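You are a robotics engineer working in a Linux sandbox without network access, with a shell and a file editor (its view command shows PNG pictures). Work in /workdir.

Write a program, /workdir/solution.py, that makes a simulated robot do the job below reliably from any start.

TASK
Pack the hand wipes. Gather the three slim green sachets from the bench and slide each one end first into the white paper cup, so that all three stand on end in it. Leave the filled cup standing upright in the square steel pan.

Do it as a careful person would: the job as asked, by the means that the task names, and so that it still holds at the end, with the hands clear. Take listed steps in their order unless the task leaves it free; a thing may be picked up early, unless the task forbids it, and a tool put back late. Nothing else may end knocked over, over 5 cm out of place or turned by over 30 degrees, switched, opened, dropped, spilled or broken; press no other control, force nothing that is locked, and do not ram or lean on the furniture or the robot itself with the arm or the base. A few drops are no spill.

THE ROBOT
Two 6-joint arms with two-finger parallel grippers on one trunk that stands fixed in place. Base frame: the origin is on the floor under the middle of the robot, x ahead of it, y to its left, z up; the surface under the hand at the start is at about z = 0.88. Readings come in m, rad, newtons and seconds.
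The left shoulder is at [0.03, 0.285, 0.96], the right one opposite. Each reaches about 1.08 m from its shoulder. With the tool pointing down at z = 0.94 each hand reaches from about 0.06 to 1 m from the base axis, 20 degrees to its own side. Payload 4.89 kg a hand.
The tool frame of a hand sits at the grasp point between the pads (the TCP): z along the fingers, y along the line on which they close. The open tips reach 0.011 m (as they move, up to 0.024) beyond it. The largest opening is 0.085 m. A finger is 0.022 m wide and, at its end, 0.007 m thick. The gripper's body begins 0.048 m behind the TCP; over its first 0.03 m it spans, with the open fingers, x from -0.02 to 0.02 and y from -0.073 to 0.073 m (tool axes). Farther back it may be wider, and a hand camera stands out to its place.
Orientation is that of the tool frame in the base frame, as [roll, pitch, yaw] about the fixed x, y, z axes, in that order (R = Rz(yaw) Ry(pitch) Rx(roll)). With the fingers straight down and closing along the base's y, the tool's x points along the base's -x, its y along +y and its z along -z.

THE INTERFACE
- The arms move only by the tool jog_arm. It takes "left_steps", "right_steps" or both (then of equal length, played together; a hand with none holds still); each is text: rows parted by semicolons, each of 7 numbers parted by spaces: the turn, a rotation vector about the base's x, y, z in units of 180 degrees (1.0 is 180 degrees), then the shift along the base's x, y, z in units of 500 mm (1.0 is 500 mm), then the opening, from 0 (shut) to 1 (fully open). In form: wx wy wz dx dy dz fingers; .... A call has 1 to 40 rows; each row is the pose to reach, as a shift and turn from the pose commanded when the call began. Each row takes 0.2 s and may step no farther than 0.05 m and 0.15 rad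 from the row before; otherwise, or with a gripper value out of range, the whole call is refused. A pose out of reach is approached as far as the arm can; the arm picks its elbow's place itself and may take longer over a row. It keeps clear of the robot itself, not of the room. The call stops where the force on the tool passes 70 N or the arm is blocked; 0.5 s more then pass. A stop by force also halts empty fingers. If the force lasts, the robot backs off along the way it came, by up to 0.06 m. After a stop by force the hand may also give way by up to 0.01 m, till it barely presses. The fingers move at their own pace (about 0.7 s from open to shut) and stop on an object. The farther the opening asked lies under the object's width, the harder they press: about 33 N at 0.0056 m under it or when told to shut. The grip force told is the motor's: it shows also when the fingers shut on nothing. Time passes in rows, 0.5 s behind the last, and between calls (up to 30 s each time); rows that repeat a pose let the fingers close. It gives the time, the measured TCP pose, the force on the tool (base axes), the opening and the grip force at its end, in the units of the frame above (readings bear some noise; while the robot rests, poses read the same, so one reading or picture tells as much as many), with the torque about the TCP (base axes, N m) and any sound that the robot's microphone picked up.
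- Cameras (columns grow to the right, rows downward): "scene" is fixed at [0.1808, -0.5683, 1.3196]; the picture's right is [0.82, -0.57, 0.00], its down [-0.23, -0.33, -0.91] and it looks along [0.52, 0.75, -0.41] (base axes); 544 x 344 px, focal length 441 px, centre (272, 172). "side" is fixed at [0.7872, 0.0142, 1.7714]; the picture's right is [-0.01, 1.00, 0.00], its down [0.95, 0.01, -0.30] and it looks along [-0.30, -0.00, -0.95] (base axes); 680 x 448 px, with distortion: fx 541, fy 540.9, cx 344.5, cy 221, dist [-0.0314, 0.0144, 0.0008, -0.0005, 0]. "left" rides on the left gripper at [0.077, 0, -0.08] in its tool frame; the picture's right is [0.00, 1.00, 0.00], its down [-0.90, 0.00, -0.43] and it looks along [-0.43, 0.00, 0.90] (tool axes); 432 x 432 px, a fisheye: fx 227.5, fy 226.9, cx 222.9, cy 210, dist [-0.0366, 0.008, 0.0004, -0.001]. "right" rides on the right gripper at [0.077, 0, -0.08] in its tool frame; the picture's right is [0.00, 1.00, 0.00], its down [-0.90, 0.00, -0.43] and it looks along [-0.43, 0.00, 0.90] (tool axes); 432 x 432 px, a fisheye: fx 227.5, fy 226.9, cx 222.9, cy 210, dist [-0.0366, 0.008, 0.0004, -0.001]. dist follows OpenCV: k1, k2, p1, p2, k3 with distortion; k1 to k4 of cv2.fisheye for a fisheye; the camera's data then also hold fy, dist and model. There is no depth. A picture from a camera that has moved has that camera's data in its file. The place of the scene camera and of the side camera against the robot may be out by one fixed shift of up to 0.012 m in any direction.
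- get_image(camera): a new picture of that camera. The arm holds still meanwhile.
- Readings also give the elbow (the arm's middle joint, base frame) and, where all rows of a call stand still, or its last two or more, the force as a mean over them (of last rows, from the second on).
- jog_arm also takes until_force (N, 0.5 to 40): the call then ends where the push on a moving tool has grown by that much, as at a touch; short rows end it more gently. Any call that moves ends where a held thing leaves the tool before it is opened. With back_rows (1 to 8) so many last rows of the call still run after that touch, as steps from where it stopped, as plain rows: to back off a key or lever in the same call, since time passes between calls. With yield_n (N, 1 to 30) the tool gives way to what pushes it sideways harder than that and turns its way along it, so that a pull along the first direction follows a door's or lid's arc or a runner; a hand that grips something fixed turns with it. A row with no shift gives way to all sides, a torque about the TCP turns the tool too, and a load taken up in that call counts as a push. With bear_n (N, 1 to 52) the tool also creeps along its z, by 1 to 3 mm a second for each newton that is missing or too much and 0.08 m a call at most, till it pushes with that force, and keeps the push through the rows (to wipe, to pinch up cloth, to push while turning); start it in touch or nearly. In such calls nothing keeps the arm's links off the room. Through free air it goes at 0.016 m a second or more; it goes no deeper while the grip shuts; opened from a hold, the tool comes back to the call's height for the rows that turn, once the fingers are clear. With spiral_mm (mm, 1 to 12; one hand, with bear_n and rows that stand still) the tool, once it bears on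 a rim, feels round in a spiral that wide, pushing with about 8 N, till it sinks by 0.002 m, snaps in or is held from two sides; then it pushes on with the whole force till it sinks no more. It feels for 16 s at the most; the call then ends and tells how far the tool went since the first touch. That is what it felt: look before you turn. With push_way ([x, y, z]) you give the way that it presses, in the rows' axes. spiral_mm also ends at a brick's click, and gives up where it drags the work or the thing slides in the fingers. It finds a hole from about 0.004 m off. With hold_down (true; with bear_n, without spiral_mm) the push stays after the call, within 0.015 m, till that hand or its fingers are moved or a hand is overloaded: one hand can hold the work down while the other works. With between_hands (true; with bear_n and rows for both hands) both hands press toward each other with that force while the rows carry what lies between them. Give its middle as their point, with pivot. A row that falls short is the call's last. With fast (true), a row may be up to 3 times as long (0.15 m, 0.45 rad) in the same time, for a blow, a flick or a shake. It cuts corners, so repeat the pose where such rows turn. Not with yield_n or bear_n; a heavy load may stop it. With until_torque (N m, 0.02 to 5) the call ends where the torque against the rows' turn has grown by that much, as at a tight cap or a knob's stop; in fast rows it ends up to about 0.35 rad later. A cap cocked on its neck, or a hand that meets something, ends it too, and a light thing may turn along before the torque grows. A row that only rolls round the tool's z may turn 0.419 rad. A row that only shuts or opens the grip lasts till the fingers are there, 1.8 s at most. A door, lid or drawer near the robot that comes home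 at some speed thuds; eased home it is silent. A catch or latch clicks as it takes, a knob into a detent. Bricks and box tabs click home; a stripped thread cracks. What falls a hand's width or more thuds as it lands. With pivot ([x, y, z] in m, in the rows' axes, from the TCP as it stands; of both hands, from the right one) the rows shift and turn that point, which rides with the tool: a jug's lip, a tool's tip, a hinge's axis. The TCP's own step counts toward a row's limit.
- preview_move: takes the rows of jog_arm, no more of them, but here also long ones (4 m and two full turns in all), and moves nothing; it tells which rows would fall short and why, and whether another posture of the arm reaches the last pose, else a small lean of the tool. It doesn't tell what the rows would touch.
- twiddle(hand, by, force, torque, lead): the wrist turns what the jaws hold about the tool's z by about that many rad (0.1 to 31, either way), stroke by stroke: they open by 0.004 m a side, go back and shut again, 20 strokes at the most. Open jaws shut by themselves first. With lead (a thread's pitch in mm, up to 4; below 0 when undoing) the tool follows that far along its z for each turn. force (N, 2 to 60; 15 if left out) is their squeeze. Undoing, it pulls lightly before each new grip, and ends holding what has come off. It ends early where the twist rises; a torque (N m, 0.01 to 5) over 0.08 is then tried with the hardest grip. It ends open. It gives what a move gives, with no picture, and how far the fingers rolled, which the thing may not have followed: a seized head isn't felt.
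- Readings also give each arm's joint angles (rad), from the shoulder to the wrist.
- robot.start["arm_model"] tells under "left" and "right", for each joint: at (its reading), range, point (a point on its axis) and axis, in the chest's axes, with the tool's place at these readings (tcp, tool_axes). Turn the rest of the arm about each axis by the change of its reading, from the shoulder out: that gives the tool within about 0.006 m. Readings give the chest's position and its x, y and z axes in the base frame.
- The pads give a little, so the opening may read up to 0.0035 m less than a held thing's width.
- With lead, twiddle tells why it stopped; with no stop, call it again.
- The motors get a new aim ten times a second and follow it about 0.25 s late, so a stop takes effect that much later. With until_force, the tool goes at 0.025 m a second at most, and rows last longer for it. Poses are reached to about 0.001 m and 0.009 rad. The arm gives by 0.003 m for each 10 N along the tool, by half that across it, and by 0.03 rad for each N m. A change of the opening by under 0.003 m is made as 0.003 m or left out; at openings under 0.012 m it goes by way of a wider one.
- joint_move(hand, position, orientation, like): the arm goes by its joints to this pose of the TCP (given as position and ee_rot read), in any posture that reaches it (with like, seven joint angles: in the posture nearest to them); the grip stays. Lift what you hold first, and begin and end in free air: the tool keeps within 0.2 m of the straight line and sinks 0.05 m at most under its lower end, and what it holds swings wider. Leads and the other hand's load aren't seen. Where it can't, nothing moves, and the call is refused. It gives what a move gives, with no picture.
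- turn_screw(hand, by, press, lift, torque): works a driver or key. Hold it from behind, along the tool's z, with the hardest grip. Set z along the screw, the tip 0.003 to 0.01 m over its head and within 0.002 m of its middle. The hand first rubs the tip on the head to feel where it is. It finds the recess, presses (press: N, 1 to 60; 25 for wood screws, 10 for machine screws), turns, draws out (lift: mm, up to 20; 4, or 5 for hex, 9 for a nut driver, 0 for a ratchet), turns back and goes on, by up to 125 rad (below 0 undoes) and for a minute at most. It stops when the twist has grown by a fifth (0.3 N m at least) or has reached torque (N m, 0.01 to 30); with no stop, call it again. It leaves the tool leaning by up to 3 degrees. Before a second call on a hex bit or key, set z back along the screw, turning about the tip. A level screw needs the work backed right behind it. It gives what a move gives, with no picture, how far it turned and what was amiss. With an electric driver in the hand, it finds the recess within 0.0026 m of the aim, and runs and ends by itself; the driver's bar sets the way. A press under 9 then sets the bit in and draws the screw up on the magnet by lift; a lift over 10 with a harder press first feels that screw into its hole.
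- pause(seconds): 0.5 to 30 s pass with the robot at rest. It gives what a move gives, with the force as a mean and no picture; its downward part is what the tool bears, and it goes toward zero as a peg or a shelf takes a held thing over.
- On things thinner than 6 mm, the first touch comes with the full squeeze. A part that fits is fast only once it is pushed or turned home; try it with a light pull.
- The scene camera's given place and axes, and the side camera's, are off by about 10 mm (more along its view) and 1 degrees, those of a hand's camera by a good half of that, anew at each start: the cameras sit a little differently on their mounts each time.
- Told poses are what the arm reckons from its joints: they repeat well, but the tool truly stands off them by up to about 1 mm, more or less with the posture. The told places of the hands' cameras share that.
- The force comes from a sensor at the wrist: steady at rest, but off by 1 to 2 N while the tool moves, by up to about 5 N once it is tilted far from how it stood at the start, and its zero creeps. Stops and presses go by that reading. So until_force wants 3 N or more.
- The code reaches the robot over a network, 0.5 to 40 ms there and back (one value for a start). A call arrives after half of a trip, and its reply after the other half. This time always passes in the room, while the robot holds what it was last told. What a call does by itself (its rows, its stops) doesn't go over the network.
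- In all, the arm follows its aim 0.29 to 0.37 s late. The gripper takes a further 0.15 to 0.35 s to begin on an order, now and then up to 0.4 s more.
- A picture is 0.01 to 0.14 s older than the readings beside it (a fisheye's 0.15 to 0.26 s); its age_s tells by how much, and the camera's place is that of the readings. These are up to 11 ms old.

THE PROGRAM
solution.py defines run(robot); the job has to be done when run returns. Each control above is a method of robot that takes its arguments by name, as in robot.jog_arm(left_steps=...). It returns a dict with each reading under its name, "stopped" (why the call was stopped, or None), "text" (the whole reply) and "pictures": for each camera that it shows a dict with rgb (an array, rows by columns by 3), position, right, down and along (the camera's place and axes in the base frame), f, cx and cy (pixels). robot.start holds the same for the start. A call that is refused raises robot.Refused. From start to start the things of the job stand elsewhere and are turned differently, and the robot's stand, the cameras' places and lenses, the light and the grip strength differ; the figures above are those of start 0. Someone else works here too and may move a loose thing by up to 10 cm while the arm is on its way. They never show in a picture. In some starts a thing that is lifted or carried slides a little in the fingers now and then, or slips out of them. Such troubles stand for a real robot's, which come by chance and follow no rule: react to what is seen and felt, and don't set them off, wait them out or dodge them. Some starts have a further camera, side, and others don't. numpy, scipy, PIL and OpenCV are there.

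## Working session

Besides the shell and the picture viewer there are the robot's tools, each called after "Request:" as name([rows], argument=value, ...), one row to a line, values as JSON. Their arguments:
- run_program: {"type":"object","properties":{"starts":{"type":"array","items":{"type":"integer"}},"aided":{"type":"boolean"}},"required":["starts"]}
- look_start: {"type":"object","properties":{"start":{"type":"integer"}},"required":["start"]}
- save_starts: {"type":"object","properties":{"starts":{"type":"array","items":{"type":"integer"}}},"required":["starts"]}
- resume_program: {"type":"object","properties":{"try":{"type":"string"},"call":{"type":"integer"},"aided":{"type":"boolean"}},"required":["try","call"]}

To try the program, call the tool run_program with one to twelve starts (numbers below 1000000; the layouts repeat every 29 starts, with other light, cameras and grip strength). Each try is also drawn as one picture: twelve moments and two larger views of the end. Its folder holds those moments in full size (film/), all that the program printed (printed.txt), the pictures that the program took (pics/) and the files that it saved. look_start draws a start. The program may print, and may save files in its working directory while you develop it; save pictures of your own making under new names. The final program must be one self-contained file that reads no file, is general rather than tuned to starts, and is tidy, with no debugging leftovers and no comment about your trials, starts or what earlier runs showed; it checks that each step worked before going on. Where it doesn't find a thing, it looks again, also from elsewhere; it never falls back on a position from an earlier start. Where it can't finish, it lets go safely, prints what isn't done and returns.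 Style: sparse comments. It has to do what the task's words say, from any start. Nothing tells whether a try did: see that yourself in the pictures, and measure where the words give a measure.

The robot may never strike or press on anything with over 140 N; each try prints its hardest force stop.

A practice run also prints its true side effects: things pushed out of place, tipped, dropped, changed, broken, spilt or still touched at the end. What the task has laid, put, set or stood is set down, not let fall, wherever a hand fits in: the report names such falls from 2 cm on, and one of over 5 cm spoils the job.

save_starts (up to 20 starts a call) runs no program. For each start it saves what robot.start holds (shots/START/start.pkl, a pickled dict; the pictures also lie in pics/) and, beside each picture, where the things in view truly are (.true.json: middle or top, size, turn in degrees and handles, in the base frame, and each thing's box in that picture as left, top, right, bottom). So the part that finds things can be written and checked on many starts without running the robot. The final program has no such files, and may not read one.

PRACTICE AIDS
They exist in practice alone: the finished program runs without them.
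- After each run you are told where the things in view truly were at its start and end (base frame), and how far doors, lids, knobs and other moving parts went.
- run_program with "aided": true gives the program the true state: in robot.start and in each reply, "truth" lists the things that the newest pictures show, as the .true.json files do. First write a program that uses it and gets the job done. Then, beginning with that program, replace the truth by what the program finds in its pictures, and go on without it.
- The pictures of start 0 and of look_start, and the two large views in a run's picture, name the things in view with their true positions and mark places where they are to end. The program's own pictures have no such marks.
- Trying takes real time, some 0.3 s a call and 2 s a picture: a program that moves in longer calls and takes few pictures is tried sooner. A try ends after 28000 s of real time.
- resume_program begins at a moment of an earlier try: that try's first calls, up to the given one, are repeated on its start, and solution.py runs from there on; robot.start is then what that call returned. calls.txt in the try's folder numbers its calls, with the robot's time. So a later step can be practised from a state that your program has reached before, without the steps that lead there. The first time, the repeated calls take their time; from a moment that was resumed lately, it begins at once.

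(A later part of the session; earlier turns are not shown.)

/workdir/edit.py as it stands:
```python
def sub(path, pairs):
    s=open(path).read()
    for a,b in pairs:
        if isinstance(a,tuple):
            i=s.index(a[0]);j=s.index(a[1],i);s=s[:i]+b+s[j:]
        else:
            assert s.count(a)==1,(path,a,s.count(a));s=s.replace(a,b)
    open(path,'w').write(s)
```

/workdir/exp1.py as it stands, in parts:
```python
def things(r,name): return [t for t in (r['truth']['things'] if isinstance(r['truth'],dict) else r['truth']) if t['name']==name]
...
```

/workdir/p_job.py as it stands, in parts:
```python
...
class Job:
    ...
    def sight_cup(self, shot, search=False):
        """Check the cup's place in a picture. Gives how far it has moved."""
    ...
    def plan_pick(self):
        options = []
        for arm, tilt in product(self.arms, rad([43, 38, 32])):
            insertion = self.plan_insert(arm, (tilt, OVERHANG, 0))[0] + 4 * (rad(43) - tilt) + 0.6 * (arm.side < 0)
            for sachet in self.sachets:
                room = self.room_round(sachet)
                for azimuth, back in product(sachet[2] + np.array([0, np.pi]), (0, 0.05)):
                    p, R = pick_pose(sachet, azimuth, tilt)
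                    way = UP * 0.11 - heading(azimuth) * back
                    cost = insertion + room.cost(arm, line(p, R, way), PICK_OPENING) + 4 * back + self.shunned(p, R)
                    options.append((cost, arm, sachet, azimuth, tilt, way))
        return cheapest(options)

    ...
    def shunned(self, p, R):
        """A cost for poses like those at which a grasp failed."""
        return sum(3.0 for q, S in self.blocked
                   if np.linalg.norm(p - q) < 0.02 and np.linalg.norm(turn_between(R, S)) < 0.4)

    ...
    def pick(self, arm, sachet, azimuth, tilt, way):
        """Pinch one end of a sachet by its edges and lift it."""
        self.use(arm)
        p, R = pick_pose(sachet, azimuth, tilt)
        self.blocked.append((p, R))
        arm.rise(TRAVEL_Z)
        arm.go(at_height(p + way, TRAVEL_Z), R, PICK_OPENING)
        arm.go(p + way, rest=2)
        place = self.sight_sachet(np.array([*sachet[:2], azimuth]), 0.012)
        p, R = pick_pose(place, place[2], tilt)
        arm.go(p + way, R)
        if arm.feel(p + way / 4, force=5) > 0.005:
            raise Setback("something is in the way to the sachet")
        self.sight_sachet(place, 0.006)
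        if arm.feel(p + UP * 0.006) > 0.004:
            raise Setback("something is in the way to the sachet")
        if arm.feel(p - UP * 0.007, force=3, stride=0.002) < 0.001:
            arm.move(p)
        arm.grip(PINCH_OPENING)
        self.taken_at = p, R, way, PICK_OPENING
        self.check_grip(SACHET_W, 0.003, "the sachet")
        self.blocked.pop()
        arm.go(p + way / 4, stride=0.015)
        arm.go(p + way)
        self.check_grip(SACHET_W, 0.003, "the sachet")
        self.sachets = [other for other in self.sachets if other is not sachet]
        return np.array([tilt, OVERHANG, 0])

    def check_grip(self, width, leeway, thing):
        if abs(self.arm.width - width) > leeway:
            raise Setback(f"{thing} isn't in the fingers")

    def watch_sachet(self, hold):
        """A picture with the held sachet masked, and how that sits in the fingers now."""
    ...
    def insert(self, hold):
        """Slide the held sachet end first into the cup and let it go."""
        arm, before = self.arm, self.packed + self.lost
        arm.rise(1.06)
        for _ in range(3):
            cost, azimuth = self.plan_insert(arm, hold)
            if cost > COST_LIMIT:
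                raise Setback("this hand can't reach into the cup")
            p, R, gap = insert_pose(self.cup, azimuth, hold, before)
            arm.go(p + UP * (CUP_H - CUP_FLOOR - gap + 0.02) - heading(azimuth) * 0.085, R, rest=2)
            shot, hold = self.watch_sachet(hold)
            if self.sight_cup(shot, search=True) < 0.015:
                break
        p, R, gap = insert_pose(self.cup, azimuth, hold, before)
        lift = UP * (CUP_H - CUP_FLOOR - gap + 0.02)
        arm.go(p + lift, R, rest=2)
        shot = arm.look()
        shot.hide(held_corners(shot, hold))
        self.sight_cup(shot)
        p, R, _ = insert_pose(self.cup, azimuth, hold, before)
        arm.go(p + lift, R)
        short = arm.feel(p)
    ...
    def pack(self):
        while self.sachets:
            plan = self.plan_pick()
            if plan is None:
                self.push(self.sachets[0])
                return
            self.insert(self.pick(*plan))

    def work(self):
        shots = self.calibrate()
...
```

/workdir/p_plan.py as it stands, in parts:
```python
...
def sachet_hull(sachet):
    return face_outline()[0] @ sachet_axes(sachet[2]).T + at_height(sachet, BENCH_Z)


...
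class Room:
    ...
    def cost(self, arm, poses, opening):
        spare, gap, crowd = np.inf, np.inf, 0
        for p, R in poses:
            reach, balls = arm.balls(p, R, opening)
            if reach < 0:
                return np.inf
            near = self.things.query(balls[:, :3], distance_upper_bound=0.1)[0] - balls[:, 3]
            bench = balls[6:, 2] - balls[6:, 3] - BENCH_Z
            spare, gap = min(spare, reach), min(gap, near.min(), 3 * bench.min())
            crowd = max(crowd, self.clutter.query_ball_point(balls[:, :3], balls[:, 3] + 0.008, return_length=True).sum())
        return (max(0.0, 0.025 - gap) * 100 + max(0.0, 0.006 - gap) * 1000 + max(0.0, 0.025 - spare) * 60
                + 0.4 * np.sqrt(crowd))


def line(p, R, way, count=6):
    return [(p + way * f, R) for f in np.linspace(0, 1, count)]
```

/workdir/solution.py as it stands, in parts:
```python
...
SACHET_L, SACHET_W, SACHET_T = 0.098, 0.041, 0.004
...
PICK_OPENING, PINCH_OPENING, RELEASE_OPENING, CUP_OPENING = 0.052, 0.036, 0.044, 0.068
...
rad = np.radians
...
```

```bash
cd /workdir && cat p_see.py p_see2.py; cat x_dev.py x_slip.py slip.sh build.sh
```

```text
# ---------------------------------------------------------------- pictures

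class Shot:
    """A hand camera's picture. `mount` holds the camera's shift and turn from its told place."""

    def __init__(self, picture, mount, p, R, opening):
        self.picture, self.mount, self.p, self.R = picture, mount, p, R
        self.axes = np.column_stack([picture[k] for k in ("right", "down", "along")])
        rgb = picture["rgb"].astype(np.float32)
        plain = rgb[(rgb.min(2) > 50) & (rgb.max(2) < 240)]
        if len(plain) > 100:
            grey = np.median(plain / plain.mean(1, keepdims=True), axis=0)
            unclipped = np.clip((255 - rgb.max(2, keepdims=True)) / 25, 0, 1)
            rgb = rgb / (1 + (grey - 1) * unclipped).astype(np.float32)
        red, green, blue = cv2.split(cv2.GaussianBlur(rgb, (0, 0), 0.6))
        self.light = np.log((red + green + blue) / 3 + 20)
        self.tint = (green - red) / (green + 25)
        self.mint = np.minimum(self.tint, 3 * np.minimum(blue - red - 0.1 * (green - red), green - blue + 8) / (green + 25))
        self.face = np.dstack([3 * green - 2 * red, green - 1.5 * red])
        self.slope = np.dstack([cv2.Sobel(self.light, cv2.CV_32F, 1, 0), cv2.Sobel(self.light, cv2.CV_32F, 0, 1)]) / 8
        self.free = self.lens_mask()
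        for corners in hand_boxes(opening):
            self.hide(corners @ R.T + p)

    def lens_mask(self):
        rows, cols = self.light.shape
        y, x = np.mgrid[:rows, :cols]
        inside = np.hypot(x - self.picture["cx"], y - self.picture["cy"]) < 0.97 * self.picture["f"]
        return (inside & (x > 2) & (y > 2) & (x < cols - 3) & (y < rows - 3)).astype(np.float32)

    def hide(self, corners):
        """Mask the convex body with these corners."""
        f = np.linspace(0, 1, 5)[:, None, None, None]
        points = (corners[:, None] * f + corners[None] * (1 - f)).reshape(-1, 3)
        hull = cv2.convexHull(np.round(self.project(points)).astype(np.int32))
        cv2.fillConvexPoly(self.free, hull, 0)
        cv2.polylines(self.free, [hull], True, 0, 5)

    def place(self, mount=None):
        mount = self.mount if mount is None else mount
        return self.picture["position"] + self.axes @ mount[:3], self.axes @ turn(mount[3:])

    def project(self, points, mount=None):
        origin, axes = self.place(mount)
        q = (points - origin) @ axes
        off = np.hypot(q[..., 0], q[..., 1]) + 1e-9
        angle = np.minimum(np.arctan2(off, q[..., 2]), 1.5)
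        k1, k2, k3, k4 = self.picture["dist"]
        a2 = angle ** 2
        scale = angle * (1 + a2 * (k1 + a2 * (k2 + a2 * (k3 + a2 * k4)))) / off
        return np.stack([self.picture["f"] * scale * q[..., 0] + self.picture["cx"],
                         self.picture["fy"] * scale * q[..., 1] + self.picture["cy"]], axis=-1)

    def normals(self, points, outward):
        """Pixels of points on an edge, and the picture's directions across that edge."""
        pixels = self.project(points)
        along = unit(self.project(points + 1e-4 * outward[..., 1, :]) - pixels + 1e-12)
        across = np.stack([along[..., 1], -along[..., 0]], axis=-1)
        side = np.sum(across * (self.project(points + 1e-4 * outward[..., 0, :]) - pixels), axis=-1)
        return pixels, across * np.where(side < 0, -1, 1)[..., None]


def hand_boxes(opening):
    half, tip = opening / 2, tip_reach(opening)
    spans = [(0.011, half, half + 0.008, tip - 0.038, tip), (0.014, half + 0.004, half + 0.03, tip - 0.068, tip - 0.04),
             (0.009, half + 0.004, half + 0.016, tip - 0.05, tip - 0.016), (0.02, half - 0.004, half + 0.016, -0.06, tip - 0.056),
             (0.02, half / 2 - 0.002, 0.075, -0.12, -0.055), (0.036, 0.0, 0.04, -0.13, -0.072),
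             (0.02, 0.0, 0.04, -0.13, -0.062)]
    return [np.array([(a * x, s * y, z) for a in (1, -1) for y in (y0, y1) for z in (z0, z1)])
            for x, y0, y1, z0, z1 in spans for s in (1, -1)]


def sample(image, pixels):
    flat = np.ascontiguousarray(pixels, np.float32).reshape(-1, 2)
    sheet = np.pad(flat, ((0, -len(flat) % 512), (0, 0))).reshape(-1, 512, 2)
    values = cv2.remap(image, sheet, None, cv2.INTER_LINEAR, borderMode=cv2.BORDER_CONSTANT)
    return values.reshape(-1, *image.shape[2:])[:len(flat)].reshape(pixels.shape[:-1] + image.shape[2:])


def plane_grid(box, step, z):
    x, y = np.meshgrid(np.arange(box[0], box[1], step), np.arange(box[2], box[3], step), indexing="ij")
    return np.dstack([x, y, np.full_like(x, z)])


def box_round(centre, reach):
    return centre[0] - reach, centre[0] + reach, centre[1] - reach, centre[1] + reach


def correlate(image, kernel):
    return cv2.filter2D(image.astype(np.float32), -1, kernel.astype(np.float32), borderType=cv2.BORDER_CONSTANT)


def sachet_axes(azimuth):
    return np.column_stack([heading(azimuth), heading(azimuth + np.pi / 2), UP])


def face_outline():
    """Points round a sachet's upper face about its middle, each with its outward and lengthwise direction."""
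    points, ways = [], []
    for s in (1, -1):
        for u in np.linspace(-0.038, 0.038, 12):
            points.append((u, s * SACHET_W / 2, SACHET_T))
            ways.append([(0, s, 0), (1, 0, 0)])
        for v in np.linspace(-0.016, 0.016, 8):
            points.append((s * SACHET_L / 2, v, SACHET_T))
            ways.append([(s, 0, 0), (0, 1, 0)])
    return np.array(points), np.array(ways, float)


def green_votes(shots, points):
    """For each point, how many pictures show it sachet green, and how many show it at all."""
    votes, seen = 0.0, 0.0
    for shot in shots:
        pixels = shot.project(points)
        free = sample(shot.free, pixels) > 0.99
        votes, seen = votes + free * np.clip((sample(shot.mint, pixels) - 0.03) / 0.06, 0, 1), seen + free
    return votes, np.maximum(seen, 1)


def find_sachets(shots, box):
    """Rough places (x, y, azimuth) of sachets lying flat in a box of the bench, the clearest first."""
    step = 0.003
    grid = plane_grid(box, step, BENCH_Z + SACHET_T)
    green = np.divide(*green_votes(shots, grid))
    cells = plane_grid(box_round((0, 0), 0.0601) + np.array([0.0001, 0, 0.0001, 0]), step, 0)
    azimuths, scores = rad(np.arange(-90, 90, 7.5)), []
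    for azimuth in azimuths:
        u, v = np.abs(np.moveaxis((cells @ sachet_axes(azimuth))[..., :2], -1, 0))
        inside = (u < SACHET_L / 2 - 0.006) & (v < SACHET_W / 2)
        around = (u < SACHET_L / 2 + 0.006) & (v < SACHET_W / 2 + 0.009) & ~inside
        scores.append(correlate(green, inside / inside.sum() - 0.7 * around / around.sum()))
    scores, found = np.array(scores), []
    while scores.max() > 0.3 and len(found) < 6:
        k, i, j = np.unravel_index(scores.argmax(), scores.shape)
        found.append(np.array([*grid[i, j, :2], azimuths[k]]))
        u, v = np.abs(np.moveaxis(((grid - grid[i, j]) @ sachet_axes(azimuths[k]))[..., :2], -1, 0))
        scores[:, (u < 0.07) & (v < 0.034)] = 0
    return found


def find_stray(shots, box, known):
    """A level section through the largest green thing away from the known places, such as a sachet on edge."""
    grid = plane_grid(box, 0.002, BENCH_Z + 0.03)
    votes, seen = green_votes(shots, grid)
    green = (votes > 2.4) & (votes > 0.65 * seen)
    for place, radius in known:
        green &= np.linalg.norm(grid[..., :2] - place[:2], axis=2) > radius
    labels = ndimage.label(green, np.ones((3, 3)))[0]
    sizes = np.bincount(labels[green], minlength=1)
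    return grid[labels == sizes.argmax()] if sizes.max() > 60 else None


def match_panel(shot, sachet):
    """A sachet's outline, shifted along the bench to where its green panel stands out most, and that contrast."""
    points, axes = face_outline()[0], sachet_axes(sachet[2])
    middles = plane_grid(box_round(sachet, 0.027), 0.002, BENCH_Z).reshape(-1, 1, 3)
    inner, outer = (shot.project((points * scale) @ axes.T + middles) for scale in ((0.76, 0.8, 1), (1.06, 1.25, 1)))
    free = np.minimum(sample(shot.free, inner), sample(shot.free, outer))
    contrast = ((np.clip(sample(shot.tint, inner), 0, 0.15) - np.clip(sample(shot.tint, outer), 0, 0.15)) * free).mean(1)
    return points @ axes.T + middles[contrast.argmax()], contrast.max() / 0.15


def fit_sachets(shots, sachets, calibrate=False):
    """Fit lying sachets to their edges, and with `calibrate` the camera's mount too.

    Gives the places and, for each, the share of its outline that was found there.
    """
    points, ways = face_outline()
    count, mount = len(sachets), shots[0].mount

    def outlines(x):
        return np.vstack([points @ sachet_axes(s[2]).T + at_height(s, BENCH_Z) for s in x[:3 * count].reshape(-1, 3)])

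    def misses(x):
        world, trial = outlines(x), x[3 * count:] if calibrate else mount
        return np.array([np.sum((shot.project(world, trial) - at) * across, axis=1) * good
                         for shot, (at, across, good, _) in zip(shots, edges)])

    def residuals(x):
        return np.r_[misses(x).ravel(), (x - start) / leeway]

    x = np.r_[np.ravel(sachets), mount if calibrate else []]
    start = np.r_[x[:3 * count], np.zeros(6 * calibrate)]
    leeway = np.r_[[0.02, 0.02, 0.5] * count, [0.004] * 3 * calibrate, [0.007] * 3 * calibrate]
    for stage, reach in enumerate((10, 8, 6, 4, 2.5)):
        offsets, edges = np.arange(-reach - 0.5, reach + 0.6, 0.25), []
        turned = np.vstack([ways @ sachet_axes(s[2]).T for s in x[:3 * count].reshape(-1, 3)])
        for shot in shots:
            pixels, across = shot.normals(outlines(x), turned)
            if stage == 0:
                matched, contrast = zip(*(match_panel(shot, sachet) for sachet in sachets))
                edges.append((shot.project(np.vstack(matched)), across, np.repeat(contrast, len(points)) > 0.4, None))
                continue
            track = pixels[:, None] + across[:, None] * offsets[:, None]
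            fall = -4 * ndimage.gaussian_filter1d(sample(shot.face, track), 2.5, axis=1, order=1, mode="nearest").min(2)
            best = fall[:, 2:-2].argmax(1) + 2
            visible = sample(shot.free, track).min(1) > 0.99
            good = visible & (fall[np.arange(len(best)), best] > 8)
            edges.append((pixels + across * offsets[best, None], across, good, visible))
        x = least_squares(residuals, x, loss="cauchy", f_scale=reach / 5, x_scale=leeway, max_nfev=25).x
        if calibrate:
            mount[:] = x[3 * count:]
    hits = (np.abs(misses(x)) < 1.2) & np.array([e[2] for e in edges])
    shown = np.array([e[3] for e in edges]).reshape(len(shots), count, -1).sum((0, 2))
    share = hits.reshape(len(shots), count, -1).sum((0, 2)) / np.maximum(shown, 0.75 * len(points))
    return list(x[:3 * count].reshape(-1, 3)), share


def outline_ways(points):
    """Outward and lengthwise directions of a level outline that runs anticlockwise."""
    along = unit(np.roll(points, -1, 0) - np.roll(points, 1, 0))
    return np.stack([np.cross(along, UP), along], axis=1)


def cup_rim(z):
    return [ring((0, 0), r, z, 72) for r in (CUP_R - CUP_LIP, CUP_R)]


def pan_rim(z=BENCH_Z + PAN_H):
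    return [pan_outline((0, 0, 0), inset, z) for inset in (PAN_LIP, 0)]


def find_rims(shots, box, rim, yaws, step, count):
    """Rough places (x, y, yaw) in a box where edges follow the outlines of a level rim."""
    half = int(np.ceil(np.linalg.norm(rim[1][:, :2], axis=1).max() / step)) + 1
    grid = plane_grid(np.array(box) + np.array([-1, 1, -1, 1]) * half * step, step, rim[0][0, 2])
    field = np.zeros((3, *grid.shape[:2]))
    for shot in shots:
        pixels = shot.project(grid)
        free = sample(shot.free, pixels) > 0.99
        gx, gy = np.gradient(sample(shot.light, pixels))
        size = gx ** 2 + gy ** 2 + (10 * step) ** 2
        field += free * np.array([(gx ** 2 - gy ** 2) / size, 2 * gx * gy / size, np.ones_like(size)])
    scores = []
    for yaw in yaws:
        kernel = np.zeros((3, 2 * half + 1, 2 * half + 1))
        for outline in rim:
            points = outline @ turn(UP * yaw).T
            nx, ny = outline_ways(points)[:, 0, :2].T
            i, j = np.round(points[:, :2] / step).astype(int).T + half
            for layer, values in zip(kernel, (nx ** 2 - ny ** 2, 2 * nx * ny, 1.0)):
                np.add.at(layer, (i, j), values / (2 * len(points)))
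        a, b, seen = (correlate(f, cv2.GaussianBlur(k, (0, 0), 0.6)) for f, k in zip(field, kernel))
        scores.append(((a + b) / np.maximum(seen, 0.45 * len(shots)))[half:-half, half:-half])
    scores, grid, found = np.array(scores), grid[half:-half, half:-half], []
    for _ in range(count):
        k, i, j = np.unravel_index(scores.argmax(), scores.shape)
        found.append(np.array([*grid[i, j, :2], yaws[k]]))
        scores[:, np.linalg.norm(grid - grid[i, j], axis=2) < 0.025] = -1
    return found


def rim_scores(shots, rim, place, shifts):
    """How well a rim, brighter than the inside that it bounds, fits at each shift from a place."""
    inner, outer = (outline @ turn(UP * place[2]).T + at_height(place, 0) for outline in rim)
    points, ways = np.vstack([inner, outer]), np.vstack([outline_ways(inner), outline_ways(outer)])
    total, seen = 0.0, 0.0
    for shot in shots:
        pixels, across = shot.normals(points, ways)
        free = ndimage.minimum_filter1d(sample(shot.free, pixels), 3, mode="wrap") > 0.99
        slope = sample(shot.slope, shot.project(points + shifts[:, None]))
        rise, size = np.sum(slope * across, axis=-1), np.linalg.norm(slope, axis=-1)
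        rise[:, len(inner):] = np.abs(rise[:, len(inner):])
        aligned = (2 * np.maximum(rise, 0) ** 2 - size ** 2) / (size + 1e-6)
        total = total + (np.maximum(aligned, -0.3 * size) / (size + 0.03) * free).mean(1)
        seen += free.mean()
    return total / max(seen, 0.4 * len(shots))


def fit_rim(shots, rim, place, reach=0.006, turning=False):
    """The best place for a rim near a rough one, and its score."""
    place = np.array(place, float)
    for span in (reach, reach / 5):
        shifts = plane_grid(box_round((0, 0), span) + np.array([0, 1e-6, 0, 1e-6]), span / 6, 0).reshape(-1, 3)
        yaws = place[2] + (np.linspace(-1, 1, 7) * span * 15 if turning else np.zeros(1))
        scores = np.array([rim_scores(shots, rim, (*place[:2], yaw), shifts) for yaw in yaws])
        k, i = np.unravel_index(scores.argmax(), scores.shape)
        place = np.array([*(place[:2] + shifts[i, :2]), yaws[k]])
    return place, scores.max()


def held_corners(shot, hold):
    origin, axes = hold_frame(hold)
    corners = np.array(list(product((0, SACHET_L), (-SACHET_W / 2, SACHET_W / 2), (0, SACHET_T))))
    return (origin + corners @ axes.T) @ shot.R.T + shot.p


def fit_hold(shot, hold):
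    """How the sachet sits in the fingers, near an expected hold, and the green share of that outline."""
    zoom = 3
    centre = np.round(shot.project(shot.p + 0.02 * shot.R[:, 2])).astype(int)
    corner = np.maximum(centre - (60, 110), 0)

    def crop(image):
        return cv2.resize(image[corner[1]:corner[1] + 220, corner[0]:corner[0] + 120], None, fx=zoom, fy=zoom)

    free = crop(shot.free)
    lit = crop(np.clip((shot.tint - 0.02) / 0.1, 0, 1) * (shot.light > np.log(60)))
    sums = np.cumsum(np.dstack([(lit - 0.5) * free, free]), axis=1)
    rows = np.arange(len(free))

    def overlap(trial):
        pixels = (shot.project(held_corners(shot, trial)) - corner + 0.5) * zoom - 0.5
        a = cv2.convexHull(pixels.astype(np.float32))[:, 0]
        b = np.roll(a, 1, axis=0)
        f = (rows[:, None] - a[:, 1]) / (b[:, 1] - a[:, 1] + 1e-6)
        cuts = np.where((f >= 0) & (f <= 1), a[:, 0] + f * (b[:, 0] - a[:, 0]), np.nan)
        inside = ~np.isnan(cuts).all(1)
        left, right = (np.clip(np.round(end(cuts[inside], axis=1)), 0, free.shape[1] - 1).astype(int)
                       for end in (np.nanmin, np.nanmax))
        return (sums[rows[inside], right] - sums[rows[inside], left]).sum(0) / zoom ** 2

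    def score(trial):
        return overlap(trial)[0] - np.sum(((trial - hold) / (0.04, 0.001, 0.0007)) ** 2)

    best = np.array(hold, float)
    for spans, counts in (((0.6, 0.009, 0.003), (25, 7, 3)), ((0.05, 0.003, 0.002), (9, 5, 5))):
        steps = np.meshgrid(*(np.linspace(-s, s, n) for s, n in zip(spans, counts)))
        best = max(best + np.stack(steps, axis=-1).reshape(-1, 3), key=score)
    green, area = overlap(best)
    return best, 0.5 + green / max(area, 150)


def find_cup(shots, box):
    rim = cup_rim(BENCH_Z + CUP_H)
    return max((fit_rim(shots, rim, rough) for rough in find_rims(shots, box, rim, [0.0], 0.002, 4)), key=lambda f: f[1])


def find_pan(shots, box):
    places = find_rims(shots, box, pan_rim(), rad(np.arange(0, 180, 6)), 0.003, 3)
    return max((fit_rim(shots, pan_rim(), rough, turning=True) for rough in places), key=lambda f: f[1])


def green_inside(shot, cup, rim_z):
    """The green share of the cup's mouth."""
    disc = np.vstack([ring(cup, r, rim_z, int(2500 * r)) for r in np.arange(0.002, CUP_BORE, 0.002)])
    pixels = shot.project(disc)
    return np.mean((sample(shot.tint, pixels) > 0.08) * sample(shot.free, pixels))


def find_clutter(shots, box):
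    """Points over the bench that lie on an edge in every picture that shows them."""
    points = np.vstack([plane_grid(box, 0.005, z).reshape(-1, 3) for z in BENCH_Z + np.arange(0.03, 0.14, 0.005)])
    seen = np.zeros(len(points))
    for shot in shots:
        smooth = (np.linalg.norm(shot.slope, axis=2) < 0.035).astype(np.uint8)
        pixels, distance = shot.project(points), np.linalg.norm(points - shot.place()[0], axis=1)
        free = sample(shot.free, pixels) > 0.99
        keep = ~free | (sample(cv2.distanceTransform(smooth, cv2.DIST_L2, 3), pixels) < 0.5 / distance - 0.5)
        points, seen = points[keep], (seen + free)[keep]
    return points[seen >= 4]


# ---- dev logging
import pickle as _pk, sys as _sys, traceback as _tb
np.set_printoptions(legacy='1.25',precision=4,suppress=True,linewidth=200)
_LOG=open('log.txt','w');_REC=[];_J=[]
def _log(*a): _LOG.write('%6.1f '%(_J[0].link.now['t'] if _J else 0)+' '.join(map(str,a))+'\n');_LOG.flush()
_print=print
def print(*a): _log('PRINT',*a);_print(*a)
def _wrap(owner,name,fmt):
    f=owner[name] if isinstance(owner,dict) else getattr(owner,name)
    def g(*a,**k):
        r=f(*a,**k)
        try: _log(name,fmt(r,*a,**k))
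        except Exception as e: _log(name,'fmt',e)
        return r
    if isinstance(owner,dict): owner[name]=g
    else: setattr(owner,name,g)
_G=globals()
_wrap(_G,'fit_sachets',lambda r,sh,*a,**k:(np.array(r[0]).round(4).tolist(),r[1].round(2),len(sh),sh[0].mount if k else ''))
_wrap(_G,'fit_rim',lambda r,sh,rim,*a,**k:('pan' if len(rim[0])!=72 else 'cup',r[0],round(float(r[1]),2),len(sh)))
_wrap(_G,'fit_hold',lambda r,*a:(round(np.degrees(r[0][0]),1),r[0][1:],round(r[1],2)))
_wrap(_G,'green_inside',lambda r,*a:round(r,3))
_wrap(_G,'cheapest',lambda r,o:(_sys._getframe(2).f_code.co_name,round(min(x[0] for x in o),2),r and r[0].name,r and [x for x in r[1:] if np.ndim(x)<2]))
_wrap(_G,'find_stray',lambda r,*a:r is not None and (len(r),r.mean(0),np.ptp(r,axis=0)))
_wrap(Arm,'feel',lambda r,a,*b,**k:(round(r,4),a.reading('ft_force'),(a.link.now['stopped'] or '')[:70]))
_wrap(Arm,'grip',lambda r,a,o:(o,a.width,a.reading('finger_force')))
_look=Arm.look
def _lk(a,reply=None):
    s=_look(a,reply);tag=_sys._getframe(1).f_code.co_name
    if tag=='look_from': tag=_sys._getframe(2).f_code.co_name
    _REC.append(dict(tag=tag,arm=a.name,pictures={a.name:s.picture},mount=a.mount.copy(),truth=a.link.now.get('truth'),r={k:v for k,v in a.link.now.items() if k not in('pictures','truth','arm_model','text')}))
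    _log('look',len(_REC)-1,tag,a.name);return s
Arm.look=_lk
_init=Job.__init__
def _in(j,r): _init(j,r);_J.append(j)
Job.__init__=_in
_run=run
def run(robot):
    try: _run(robot)
    except Exception: print(_tb.format_exc())
    finally: _pk.dump(_REC,open('rec.pkl','wb'))

# ---- dev: let go at a random moment of a carry
_S=dict(n=None,left=SLIPS[0],cup=SLIPS[1],rng=None,taken=None)
_play=Arm.play
def _truth(a):
    seen={}
    for c in (a.name,'scene'):
        for t in a.link.robot.get_image(camera=c).get('truth') or []:
            if t['name'] in('wipe sachet','paper cup'): seen[tuple(t['centre'])]=(t['name'][:5],t['centre'],t['yaw'],t.get('tilt'))
    return list(seen.values())
def _pl(a,poses,**guard):
    j=_J[0]
    if _S['rng'] is None: _S['rng']=np.random.default_rng(int(abs(a.p[0])*1e4)+SLIPS[2])
    cup=abs(a.opening-CUP_OPENING)<1e-6
    if j.taken_at is not None and a.width>a.opening+0.001 and not guard and _S['cup' if cup else 'left']>0:
        if _S['taken'] is not j.taken_at:
            _S['taken']=j.taken_at;_S['n']=int(_S['rng'].integers(0,30 if cup else 54));_S['n0']=_S['n']
        if 0<=_S['n']<len(poses):
            k=_S['n'];_S['n']=-1;_S['cup' if cup else 'left']-=1
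            p0,R0=a.goal_p,a.goal_R;ps=(poses+[poses[-1]]*4)[:k+4]
            rows=[[*turn_between(R0,R)/np.pi,*(p-p0)/0.5,(a.opening if i<k else a.opening+0.013)/MAX_OPENING] for i,(p,R) in enumerate(ps)]
            a.link.call('jog_arm',**{a.name+'_steps':'; '.join(' '.join('%.6f'%v for v in r) for r in rows)})
            a.goal_p,a.goal_R=a.p,a.R
            _play(a,[(a.goal_p,a.goal_R)]*4)
            a.link.now['stopped']='simulated slip'
            _log('SLIP','cup' if cup else 'sachet',_S['n0'],a.p,_truth(a))
            return False
        if _S['n']>=0: _S['n']-=len(poses)
    return _play(a,poses,**guard)
Arm.play=_pl
cd /workdir; sh build.sh; (echo "SLIPS=($1,$2,$3)"; cat x_slip.py) >> solution.py
cd /workdir; cat p_head.py p_arm.py p_plan.py p_see.py p_see2.py p_job.py > final.py
if [ "$1" = final ]; then cp final.py solution.py; else cat final.py x_dev.py > solution.py; fi
python3 -m py_compile solution.py && python3 -m pyflakes final.py 2>/dev/null; wc -l solution.py
```

```bash
cd /workdir && ls runs/017_start25 runs/017_start25/pics | head -40; cat runs/017_start25/printed.txt; cut -c1-220 runs/017_start25/log.txt | tail -80
```

```text
runs/017_start25:
calls.txt
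film
film.png
log.txt
pics
printed.txt
rec.pkl
solution.py

runs/017_start25/pics:
000_left.json
000_left.png
000_right.json
000_right.png
000_scene.json
000_scene.png
000_side.json
000_side.png
006_right.json
006_right.png
009_right.json
009_right.png
011_right.json
011_right.png
014_right.json
014_right.png
016_right.json
016_right.png
019_right.json
019_right.png
023_left.json
023_left.png
026_left.json
026_left.png
028_left.json
028_left.png
031_left.json
031_left.png
033_left.json
Looking again: the left arm was stopped: simulated slip.
Looking again: the left arm was stopped: simulated slip.
Looking again: the left arm was stopped: simulated slip.
Looking again: the right arm was stopped: it fell short.
Looking again: the right arm was stopped: it fell short.
Looking again: the right arm was stopped: it fell short.
Looking again: the right arm was stopped: it fell short.
Looking again: the right arm was stopped: it fell short.
Looking again: the right arm was stopped: it fell short.
Looking again: the right arm was stopped: it fell short.
Looking again: the right arm was stopped: it fell short.
Looking again: the right arm was stopped: it fell short.
Looking again: the right arm was stopped: it fell short.
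Looking again: the right arm was stopped: it fell short.
Stopped: too many setbacks.
Not done: only 1 of the 3 sachets are known to be in the cup.
Not done: the filled cup wasn't seen standing in the pan.
 940.9 fit_rim ('pan', array([0.6264, 0.1544, 2.1571]), 0.67, 6)
 940.9 fit_rim ('pan', array([0.6142, 0.139 , 0.5863]), 0.39, 6)
 940.9 fit_rim ('pan', array([1.0384, 0.2204, 0.006 ]), 0.28, 6)
 940.9 fit_sachets ([[0.8133, 0.0682, -0.747], [0.6987, 0.0522, -1.1693]], array([0.98, 0.67]), 6, '')
 940.9 cheapest ('plan_pick', 3.85, 'right', [array([ 0.6987,  0.0522, -1.1693]), 1.97225970867776, 0.5585053606381855, array([0.  , 0.  , 0.11])])
 956.4 look 123 sight_sachet right
 956.4 fit_sachets ([[0.6969, 0.0517, 1.9777]], array([1.]), 1, '')
 961.5 feel (0.0007, [0.7, -0.6, 0.6], '')
 961.5 look 124 sight_sachet right
 961.5 fit_sachets ([[0.6964, 0.052, 1.9742]], array([1.]), 1, '')
 963.2 feel (0.0007, [0.3, -0.4, 0.4], '')
 965.0 feel (0.0051, [0.3, -0.6, 1.6], 'stopped in row 6 (right hand): the force on the tool changed by as muc')
 967.1 grip (0.036, 0.0408, 18.0)
 976.0 look 125 watch_sachet right
 976.0 fit_hold (54.9, array([0.007, 0.   ]), 0.77)
 976.0 fit_rim ('cup', array([0.8432, 0.1522, 0.    ]), 0.76, 1)
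 978.1 PRINT Looking again: the right arm was stopped: it fell short.
 989.5 feel (0.002, [1.0, 0.0, 2.5], '')
 991.4 grip (0.052, 0.052, 0.0)
1005.1 look 126 survey left
1008.3 look 127 survey left
1011.0 look 128 survey left
1017.2 look 129 survey left
1020.1 look 130 survey left
1022.7 look 131 survey left
1022.7 fit_rim ('cup', array([0.846 , 0.1528, 0.    ]), 0.53, 6)
1022.7 fit_rim ('cup', array([ 0.9814, -0.5196,  0.    ]), 0.15, 6)
1022.7 fit_rim ('cup', array([0.6808, 0.1378, 0.    ]), 0.27, 6)
1022.7 fit_rim ('cup', array([ 1.135 , -0.0274,  0.    ]), 0.11, 6)
1022.7 fit_rim ('pan', array([0.6258, 0.155 , 2.1571]), 0.68, 6)
1022.7 fit_rim ('pan', array([0.6136, 0.14  , 0.5683]), 0.4, 6)
1022.7 fit_rim ('pan', array([0.633 , 0.1412, 2.1304]), 0.34, 6)
1022.7 fit_sachets ([[0.8134, 0.0683, -0.7504], [0.6985, 0.0529, -1.1671]], array([0.98, 0.72]), 6, '')
1022.7 cheapest ('plan_pick', 3.86, 'right', [array([ 0.6985,  0.0529, -1.1671]), 1.9745212251608901, 0.5585053606381855, array([0.  , 0.  , 0.11])])
1037.9 look 132 sight_sachet right
1037.9 fit_sachets ([[0.6965, 0.0525, 1.9766]], array([1.]), 1, '')
1042.9 feel (0.001, [0.7, -0.4, 0.4], '')
1042.9 look 133 sight_sachet right
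1042.9 fit_sachets ([[0.6964, 0.0524, 1.9736]], array([1.]), 1, '')
1044.7 feel (0.0006, [0.3, -0.3, 0.5], '')
1046.6 feel (0.005, [0.7, -0.2, 1.2], 'stopped in row 7 (right hand): the force on the tool changed by as muc')
1048.7 grip (0.036, 0.0408, 18.2)
1057.6 look 134 watch_sachet right
1057.6 fit_hold (55.6, array([0.007, 0.   ]), 0.79)
1057.6 fit_rim ('cup', array([0.8432, 0.1522, 0.    ]), 0.76, 1)
1059.8 PRINT Looking again: the right arm was stopped: it fell short.
1071.5 feel (0.0019, [1.0, -0.1, 1.1], 'stopped in row 23 (right hand): the force on the tool changed by as mu')
1073.4 grip (0.052, 0.052, 0.1)
1087.1 look 135 survey left
1090.3 look 136 survey left
1093.0 look 137 survey left
1099.2 look 138 survey left
1102.1 look 139 survey left
1104.6 look 140 survey left
1104.6 fit_rim ('cup', array([0.8458, 0.1528, 0.    ]), 0.53, 6)
1104.6 fit_rim ('cup', array([ 0.9826, -0.5214,  0.    ]), 0.16, 6)
1104.6 fit_rim ('cup', array([0.6802, 0.1384, 0.    ]), 0.25, 6)
1104.6 fit_rim ('cup', array([ 1.1338, -0.0264,  0.    ]), 0.1, 6)
1104.6 fit_rim ('pan', array([0.6258, 0.1552, 2.1511]), 0.68, 6)
1104.6 fit_rim ('pan', array([0.6134, 0.1404, 0.5623]), 0.39, 6)
1104.6 fit_rim ('pan', array([1.0378, 0.2196, 0.018 ]), 0.27, 6)
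1104.6 fit_sachets ([[0.8133, 0.0683, -0.7491], [0.6985, 0.0531, -1.1579]], array([1.  , 0.69]), 6, '')
1104.6 cheapest ('plan_pick', 3.85, 'right', [array([ 0.6985,  0.0531, -1.1579]), 1.9836771701808231, 0.5585053606381855, array([0.  , 0.  , 0.11])])
1119.5 look 141 sight_sachet right
1119.5 fit_sachets ([[0.6969, 0.0526, 1.9839]], array([1.]), 1, '')
1124.5 feel (0.0006, [0.6, -0.2, 0.4], '')
1124.5 look 142 sight_sachet right
1124.5 fit_sachets ([[0.6972, 0.0522, 1.982]], array([1.]), 1, '')
1126.3 feel (0.0005, [0.6, -0.3, 0.5], '')
1128.1 feel (0.005, [0.4, 0.0, 1.5], 'stopped in row 6 (right hand): the force on the tool changed by as muc')
1130.2 grip (0.036, 0.0408, 18.0)
1139.1 look 143 watch_sachet right
1139.1 fit_hold (53.5, array([0.007, 0.   ]), 0.73)
1139.1 fit_rim ('cup', array([0.8432, 0.1522, 0.    ]), 0.75, 1)
1141.3 PRINT Looking again: the right arm was stopped: it fell short.
1153.0 feel (0.0017, [0.7, -0.5, 1.1], 'stopped in row 23 (right hand): the force on the tool changed by as mu')
1154.8 grip (0.052, 0.052, 0.0)
1159.0 PRINT Stopped: too many setbacks.
1159.0 PRINT Not done: only 1 of the 3 sachets are known to be in the cup.
1159.0 PRINT Not done: the filled cup wasn't seen standing in the pan.
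```

```bash
cd /workdir && grep -n "SLIP\|PRINT\|cheapest\|find_stray\|fit_hold\|green_inside" runs/017_start25/log.txt | cut -c1-330 | head -40; tail -22 runs/017_start25/calls.txt | cut -c1-260
```

```text
33:  60.6 cheapest ('plan_pick', 0.09, 'left', [array([ 0.6334, -0.0796, -0.0035]), -0.003455126486336693, 0.7504915783575618, array([0.  , 0.  , 0.11])])
42:  92.4 SLIP sachet 36 [0.7526 0.1364 1.108 ] [('wipe ', [0.631, -0.17, 0.882], -90.0, 90), ('wipe ', [0.631, 0.01, 0.882], -90.0, 90), ('wipe ', [0.812, 0.068, 0.882], 47.0, 90), ('paper', [0.844, 0.152, 0.934], -10.0, 0)]
43:  92.4 PRINT Looking again: the left arm was stopped: simulated slip.
64: 123.4 cheapest ('plan_pick', 0.1, 'left', [array([ 0.6335, -0.1696, -0.003 ]), -0.0029943259030961048, 0.7504915783575618, array([0.  , 0.  , 0.11])])
73: 148.9 SLIP sachet 8 [ 0.5836 -0.1687  1.0141] [('wipe ', [0.627, -0.17, 0.882], -90.0, 90), ('wipe ', [0.631, 0.01, 0.882], -90.0, 90), ('wipe ', [0.812, 0.068, 0.882], 47.0, 90), ('paper', [0.844, 0.152, 0.934], -10.0, 0)]
74: 148.9 PRINT Looking again: the left arm was stopped: simulated slip.
95: 179.4 cheapest ('plan_pick', 0.16, 'left', [array([ 0.6299, -0.1691,  0.0012]), 0.001217743542050075, 0.7504915783575618, array([0.  , 0.  , 0.11])])
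104: 209.9 SLIP sachet 28 [0.724  0.0456 1.0974] [('wipe ', [0.696, 0.049, 0.882], -156.0, 90), ('wipe ', [0.631, 0.01, 0.882], -90.0, 90), ('wipe ', [0.812, 0.068, 0.882], 47.0, 90), ('paper', [0.844, 0.152, 0.934], -10.0, 0)]
105: 209.9 PRINT Looking again: the left arm was stopped: simulated slip.
126: 240.5 cheapest ('plan_pick', 0.53, 'left', [array([0.6329, 0.01  , 0.0006]), 0.0005522034559134339, 0.7504915783575618, array([-0.05, -0.  ,  0.11])])
136: 271.9 fit_hold (44.4, array([0.007, 0.001]), 0.89)
145: 288.2 green_inside 0.265
146: 288.2 cheapest ('plan_pick', 3.85, 'right', [array([ 0.6977,  0.0488, -1.1473]), 1.9942883215316802, 0.5585053606381855, array([0.  , 0.  , 0.11])])
156: 322.6 fit_hold (57.1, array([0.007, 0.   ]), 0.8)
158: 324.7 PRINT Looking again: the right arm was stopped: it fell short.
175: 369.8 cheapest ('plan_pick', 3.84, 'right', [array([ 0.6975,  0.0492, -1.1432]), 1.9984061114618126, 0.5585053606381855, array([0.  , 0.  , 0.11])])
185: 404.3 fit_hold (57.1, array([0.007, 0.   ]), 0.86)
187: 406.2 PRINT Looking again: the right arm was stopped: it fell short.
204: 451.2 cheapest ('plan_pick', 3.85, 'right', [array([ 0.6975,  0.0496, -1.1454]), 1.9962294308563155, 0.5585053606381855, array([0.  , 0.  , 0.11])])
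214: 485.9 fit_hold (55.6, array([0.007, 0.   ]), 0.77)
216: 488.1 PRINT Looking again: the right arm was stopped: it fell short.
233: 533.0 cheapest ('plan_pick', 3.85, 'right', [array([ 0.698 ,  0.0501, -1.1521]), 1.9895098264444913, 0.5585053606381855, array([0.  , 0.  , 0.11])])
243: 567.7 fit_hold (53.5, array([0.007, 0.   ]), 0.72)
245: 569.7 PRINT Looking again: the right arm was stopped: it fell short.
262: 614.8 cheapest ('plan_pick', 3.84, 'right', [array([ 0.6981,  0.0504, -1.1554]), 1.9861908322270962, 0.5585053606381855, array([0.  , 0.  , 0.11])])
272: 649.5 fit_hold (54.9, array([0.0055, 0.    ]), 0.76)
274: 651.4 PRINT Looking again: the right arm was stopped: it fell short.
291: 695.9 cheapest ('plan_pick', 3.85, 'right', [array([ 0.6981,  0.051 , -1.1609]), 1.980732673879777, 0.5585053606381855, array([0.  , 0.  , 0.11])])
301: 730.4 fit_hold (54.2, array([0.007, 0.   ]), 0.76)
303: 732.5 PRINT Looking again: the right arm was stopped: it fell short.
320: 777.3 cheapest ('plan_pick', 3.84, 'right', [array([ 0.6979,  0.0516, -1.1566]), 1.984949048412307, 0.5585053606381855, array([0.  , 0.  , 0.11])])
330: 812.4 fit_hold (55.6, array([0.007, 0.   ]), 0.79)
332: 814.5 PRINT Looking again: the right arm was stopped: it fell short.
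349: 859.4 cheapest ('plan_pick', 3.86, 'right', [array([ 0.6976,  0.052 , -1.1538]), 1.987763933005348, 0.5585053606381855, array([0.  , 0.  , 0.11])])
359: 893.9 fit_hold (55.6, array([0.007, 0.   ]), 0.78)
361: 896.1 PRINT Looking again: the right arm was stopped: it fell short.
378: 940.9 cheapest ('plan_pick', 3.85, 'right', [array([ 0.6987,  0.0522, -1.1693]), 1.97225970867776, 0.5585053606381855, array([0.  , 0.  , 0.11])])
388: 976.0 fit_hold (54.9, array([0.007, 0.   ]), 0.77)
390: 978.1 PRINT Looking again: the right arm was stopped: it fell short.
407:1022.7 cheapest ('plan_pick', 3.86, 'right', [array([ 0.6985,  0.0529, -1.1671]), 1.9745212251608901, 0.5585053606381855, array([0.  , 0.  , 0.11])])
517 1113.0 s jog_arm
518 1117.4 s jog_arm
519 1119.5 s jog_arm
520 1119.5 s get_image
521 1120.5 s jog_arm
522 1124.5 s jog_arm
523 1124.6 s get_image
524 1126.3 s jog_arm
525 1128.1 s jog_arm
526 1130.2 s jog_arm
527 1131.7 s jog_arm
528 1133.3 s jog_arm
529 1134.8 s jog_arm
530 1139.1 s jog_arm
531 1139.1 s get_image
532 1141.3 s jog_arm
533 1145.3 s jog_arm
534 1147.4 s jog_arm
535 1153.0 s jog_arm
536 1154.8 s jog_arm
537 1157.1 s jog_arm
538 1159.0 s jog_arm
```

View /workdir/runs/017_start25/film.png

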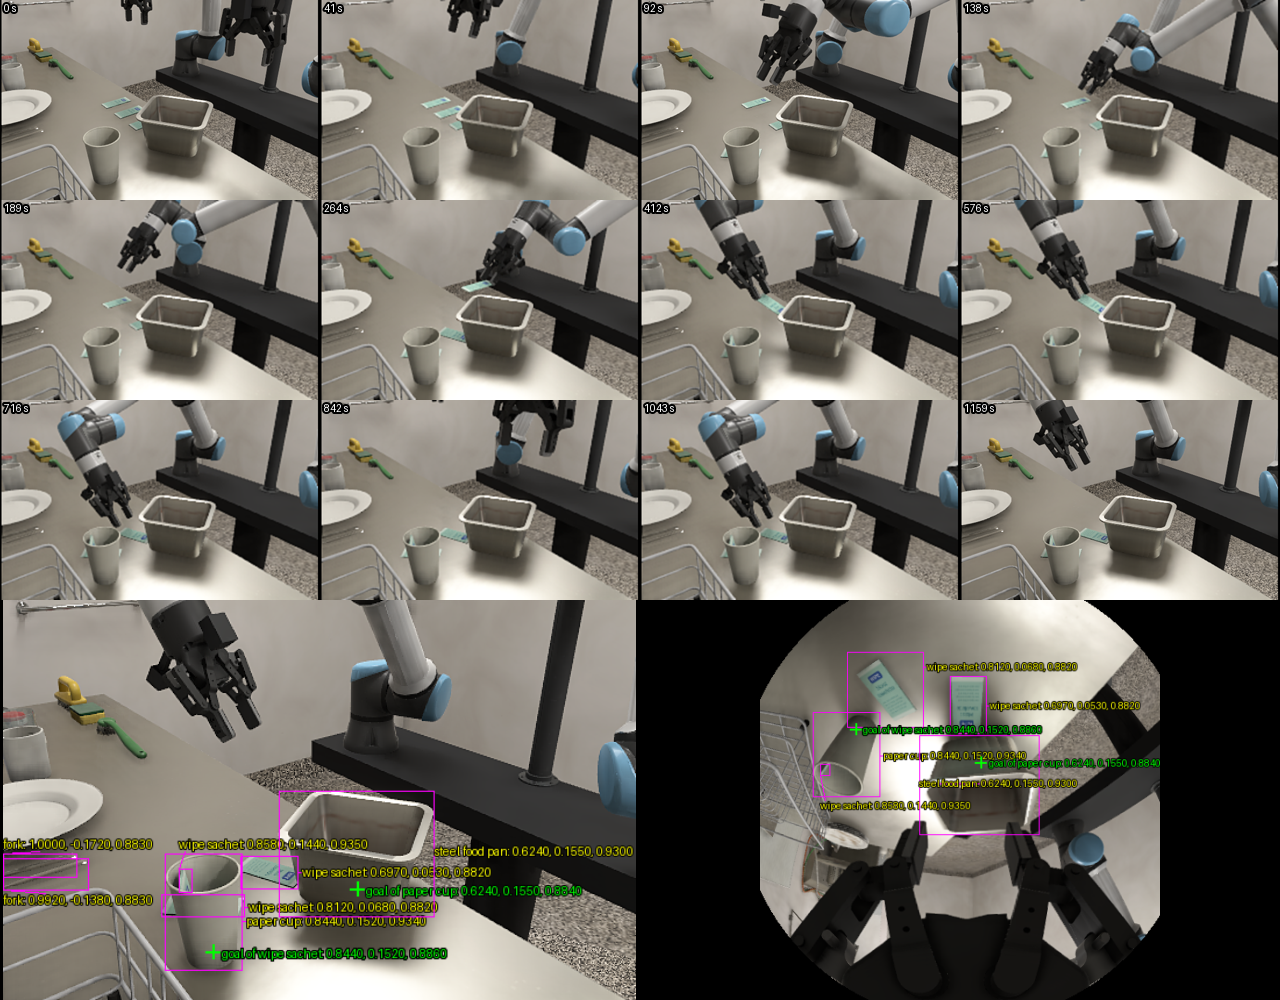

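```bash
cd /workdir && cat > /tmp/e.py <<'EOF'
from edit import sub
sub('p_plan.py',[("""                + 0.4 * np.sqrt(crowd))
""","""                + 0.4 * np.sqrt(crowd))

    def snag(self, points, way):
        \"\"\"A cost for lifting these points past an overhang.\"\"\"
        return 1000 * max(0.0, 0.01 - self.things.query(points + way * np.linspace(0.3, 1, 16)[:, None, None])[0].min())
""")])
sub('p_job.py',[("""                    cost = insertion + room.cost(arm, line(p, R, way), PICK_OPENING) + 4 * back + self.shunned(p, R)
""","""                    cost = (insertion + room.cost(arm, line(p, R, way), PICK_OPENING) + 4 * back
                            + room.snag(sachet_hull(sachet), way) + self.shunned(p, R))
"""),
("""        self.check_grip(SACHET_W, 0.003, "the sachet")
        self.blocked.pop()
""","""        self.check_grip(SACHET_W, 0.003, "the sachet")
"""),
("""            shot, hold = self.watch_sachet(hold)
            if self.sight_cup(shot, search=True) < 0.015:
                break
""","""            pitch, (shot, hold) = hold[0], self.watch_sachet(hold)
            if self.sight_cup(shot, search=True) < 0.015 and abs(hold[0] - pitch) < rad(8):
                break
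"""),
("""            self.insert(self.pick(*plan))
""","""            self.insert(self.pick(*plan))
            self.blocked.pop()
"""),
("poses like those at which a grasp failed","poses like those that led to a setback"),
])
EOF
PYTHONPATH=. python3 /tmp/e.py; sh slip.sh 3 0 $(head -c 20000000 runs/017_start25/solution.py | grep -a "^SLIPS" | sed 's/.*,//;s/)//'); grep "^SLIPS" solution.py; grep -h "find_stray\|plan_push" runs/017*/log.txt | cut -c1-250
```

```text
1186 solution.py
SLIPS=(3,0,0)
 113.5 find_stray False
 141.9 find_stray False
 168.4 find_stray False
 195.0 find_stray False
 248.8 find_stray False
 298.8 find_stray False
 424.7 find_stray False
 117.9 find_stray (382, array([0.7216, 0.023 , 0.91  ]), array([0.048, 0.046, 0.   ]))
 117.9 cheapest ('plan_push', 3.54, 'left', [array([ 0.7251, -0.0216,  0.9263]), array([-0.0104,  0.0591,  0.    ])])
 225.4 find_stray False
 253.4 find_stray False
 279.6 find_stray False
 306.6 find_stray False
 362.8 find_stray False
 496.2 find_stray False
```

Request:
run_program(starts=[25], aided=true)

```text
start 25: the program ran to its end; ended at 354 s after 184 calls; force stops 0; side effects: none; picture: runs/018_start25/film.png
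truly, at the start (base frame, m): wipe sachet middle [0.631, -0.17, 0.882], turned -90.0 degrees; wipes cup top [0.844, 0.152, 0.886], turned -10.0 degrees; wipe sachet middle [0.631, 0.01, 0.882], turned -90.0 degrees; wipe sachet middle [0.631, -0.08, 0.882], turned -90.0 degrees; paper cup middle [0.844, 0.152, 0.934], turned -10.0 degrees; steel pan top [0.628, 0.146, 0.884], turned -57.0 degrees; steel food pan middle [0.628, 0.146, 0.93], turned -57.0 degrees
truly, at the end (base frame, m): wipe sachet middle [0.854, 0.158, 0.935], turned 139.0 degrees; wipes cup top [0.846, 0.152, 0.886], turned -11.0 degrees; wipe sachet middle [0.856, 0.162, 0.935], turned -41.0 degrees; wipe sachet middle [0.768, 0.124, 0.882], turned 113.0 degrees; paper cup middle [0.846, 0.152, 0.934], turned -11.0 degrees; steel pan top [0.628, 0.146, 0.884], turned -57.0 degrees; steel food pan middle [0.628, 0.146, 0.93], turned -57.0 degrees; top utensil cabinet drawer middle [0.788, 0.265, 0.749], slid to 0.0 (shut 0.0, open 0.475); steel mixing bowl middle [1.13, -0.04, 0.942], turned -90.0 degrees; fork middle [0.992, -0.138, 0.883], turned -88.0 degrees; dish rack middle [1.1, 0.34, 0.943], turned -90.0 degrees; fork middle [1.0, -0.172, 0.883], turned -93.0 degrees; dish brush middle [0.665, -0.62, 0.9], turned -90.0 degrees
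truly, parts that move: supplies cabinet drawer slides from 0 (shut) to 475 (open) mm: 0 at the start, 0 to 0 on the way, 0 at the end; top utensil cabinet drawer slides from 0 (shut) to 475 (open) mm: 0 at the start, 0 to 0 on the way, 0 at the end; second utensil cabinet drawer slides from 0 (shut) to 475 (open) mm: 0 at the start, 0 to 0 on the way, 0 at the end
Looking again: the left arm was stopped: simulated slip.
Looking again: the left arm was stopped: simulated slip.
Looking again: the left arm was stopped: simulated slip.
Stopped: there is no room to get at a sachet.
Not done: only 2 of the 3 sachets are known to be in the cup.
Not done: the filled cup wasn't seen standing in the pan.
```

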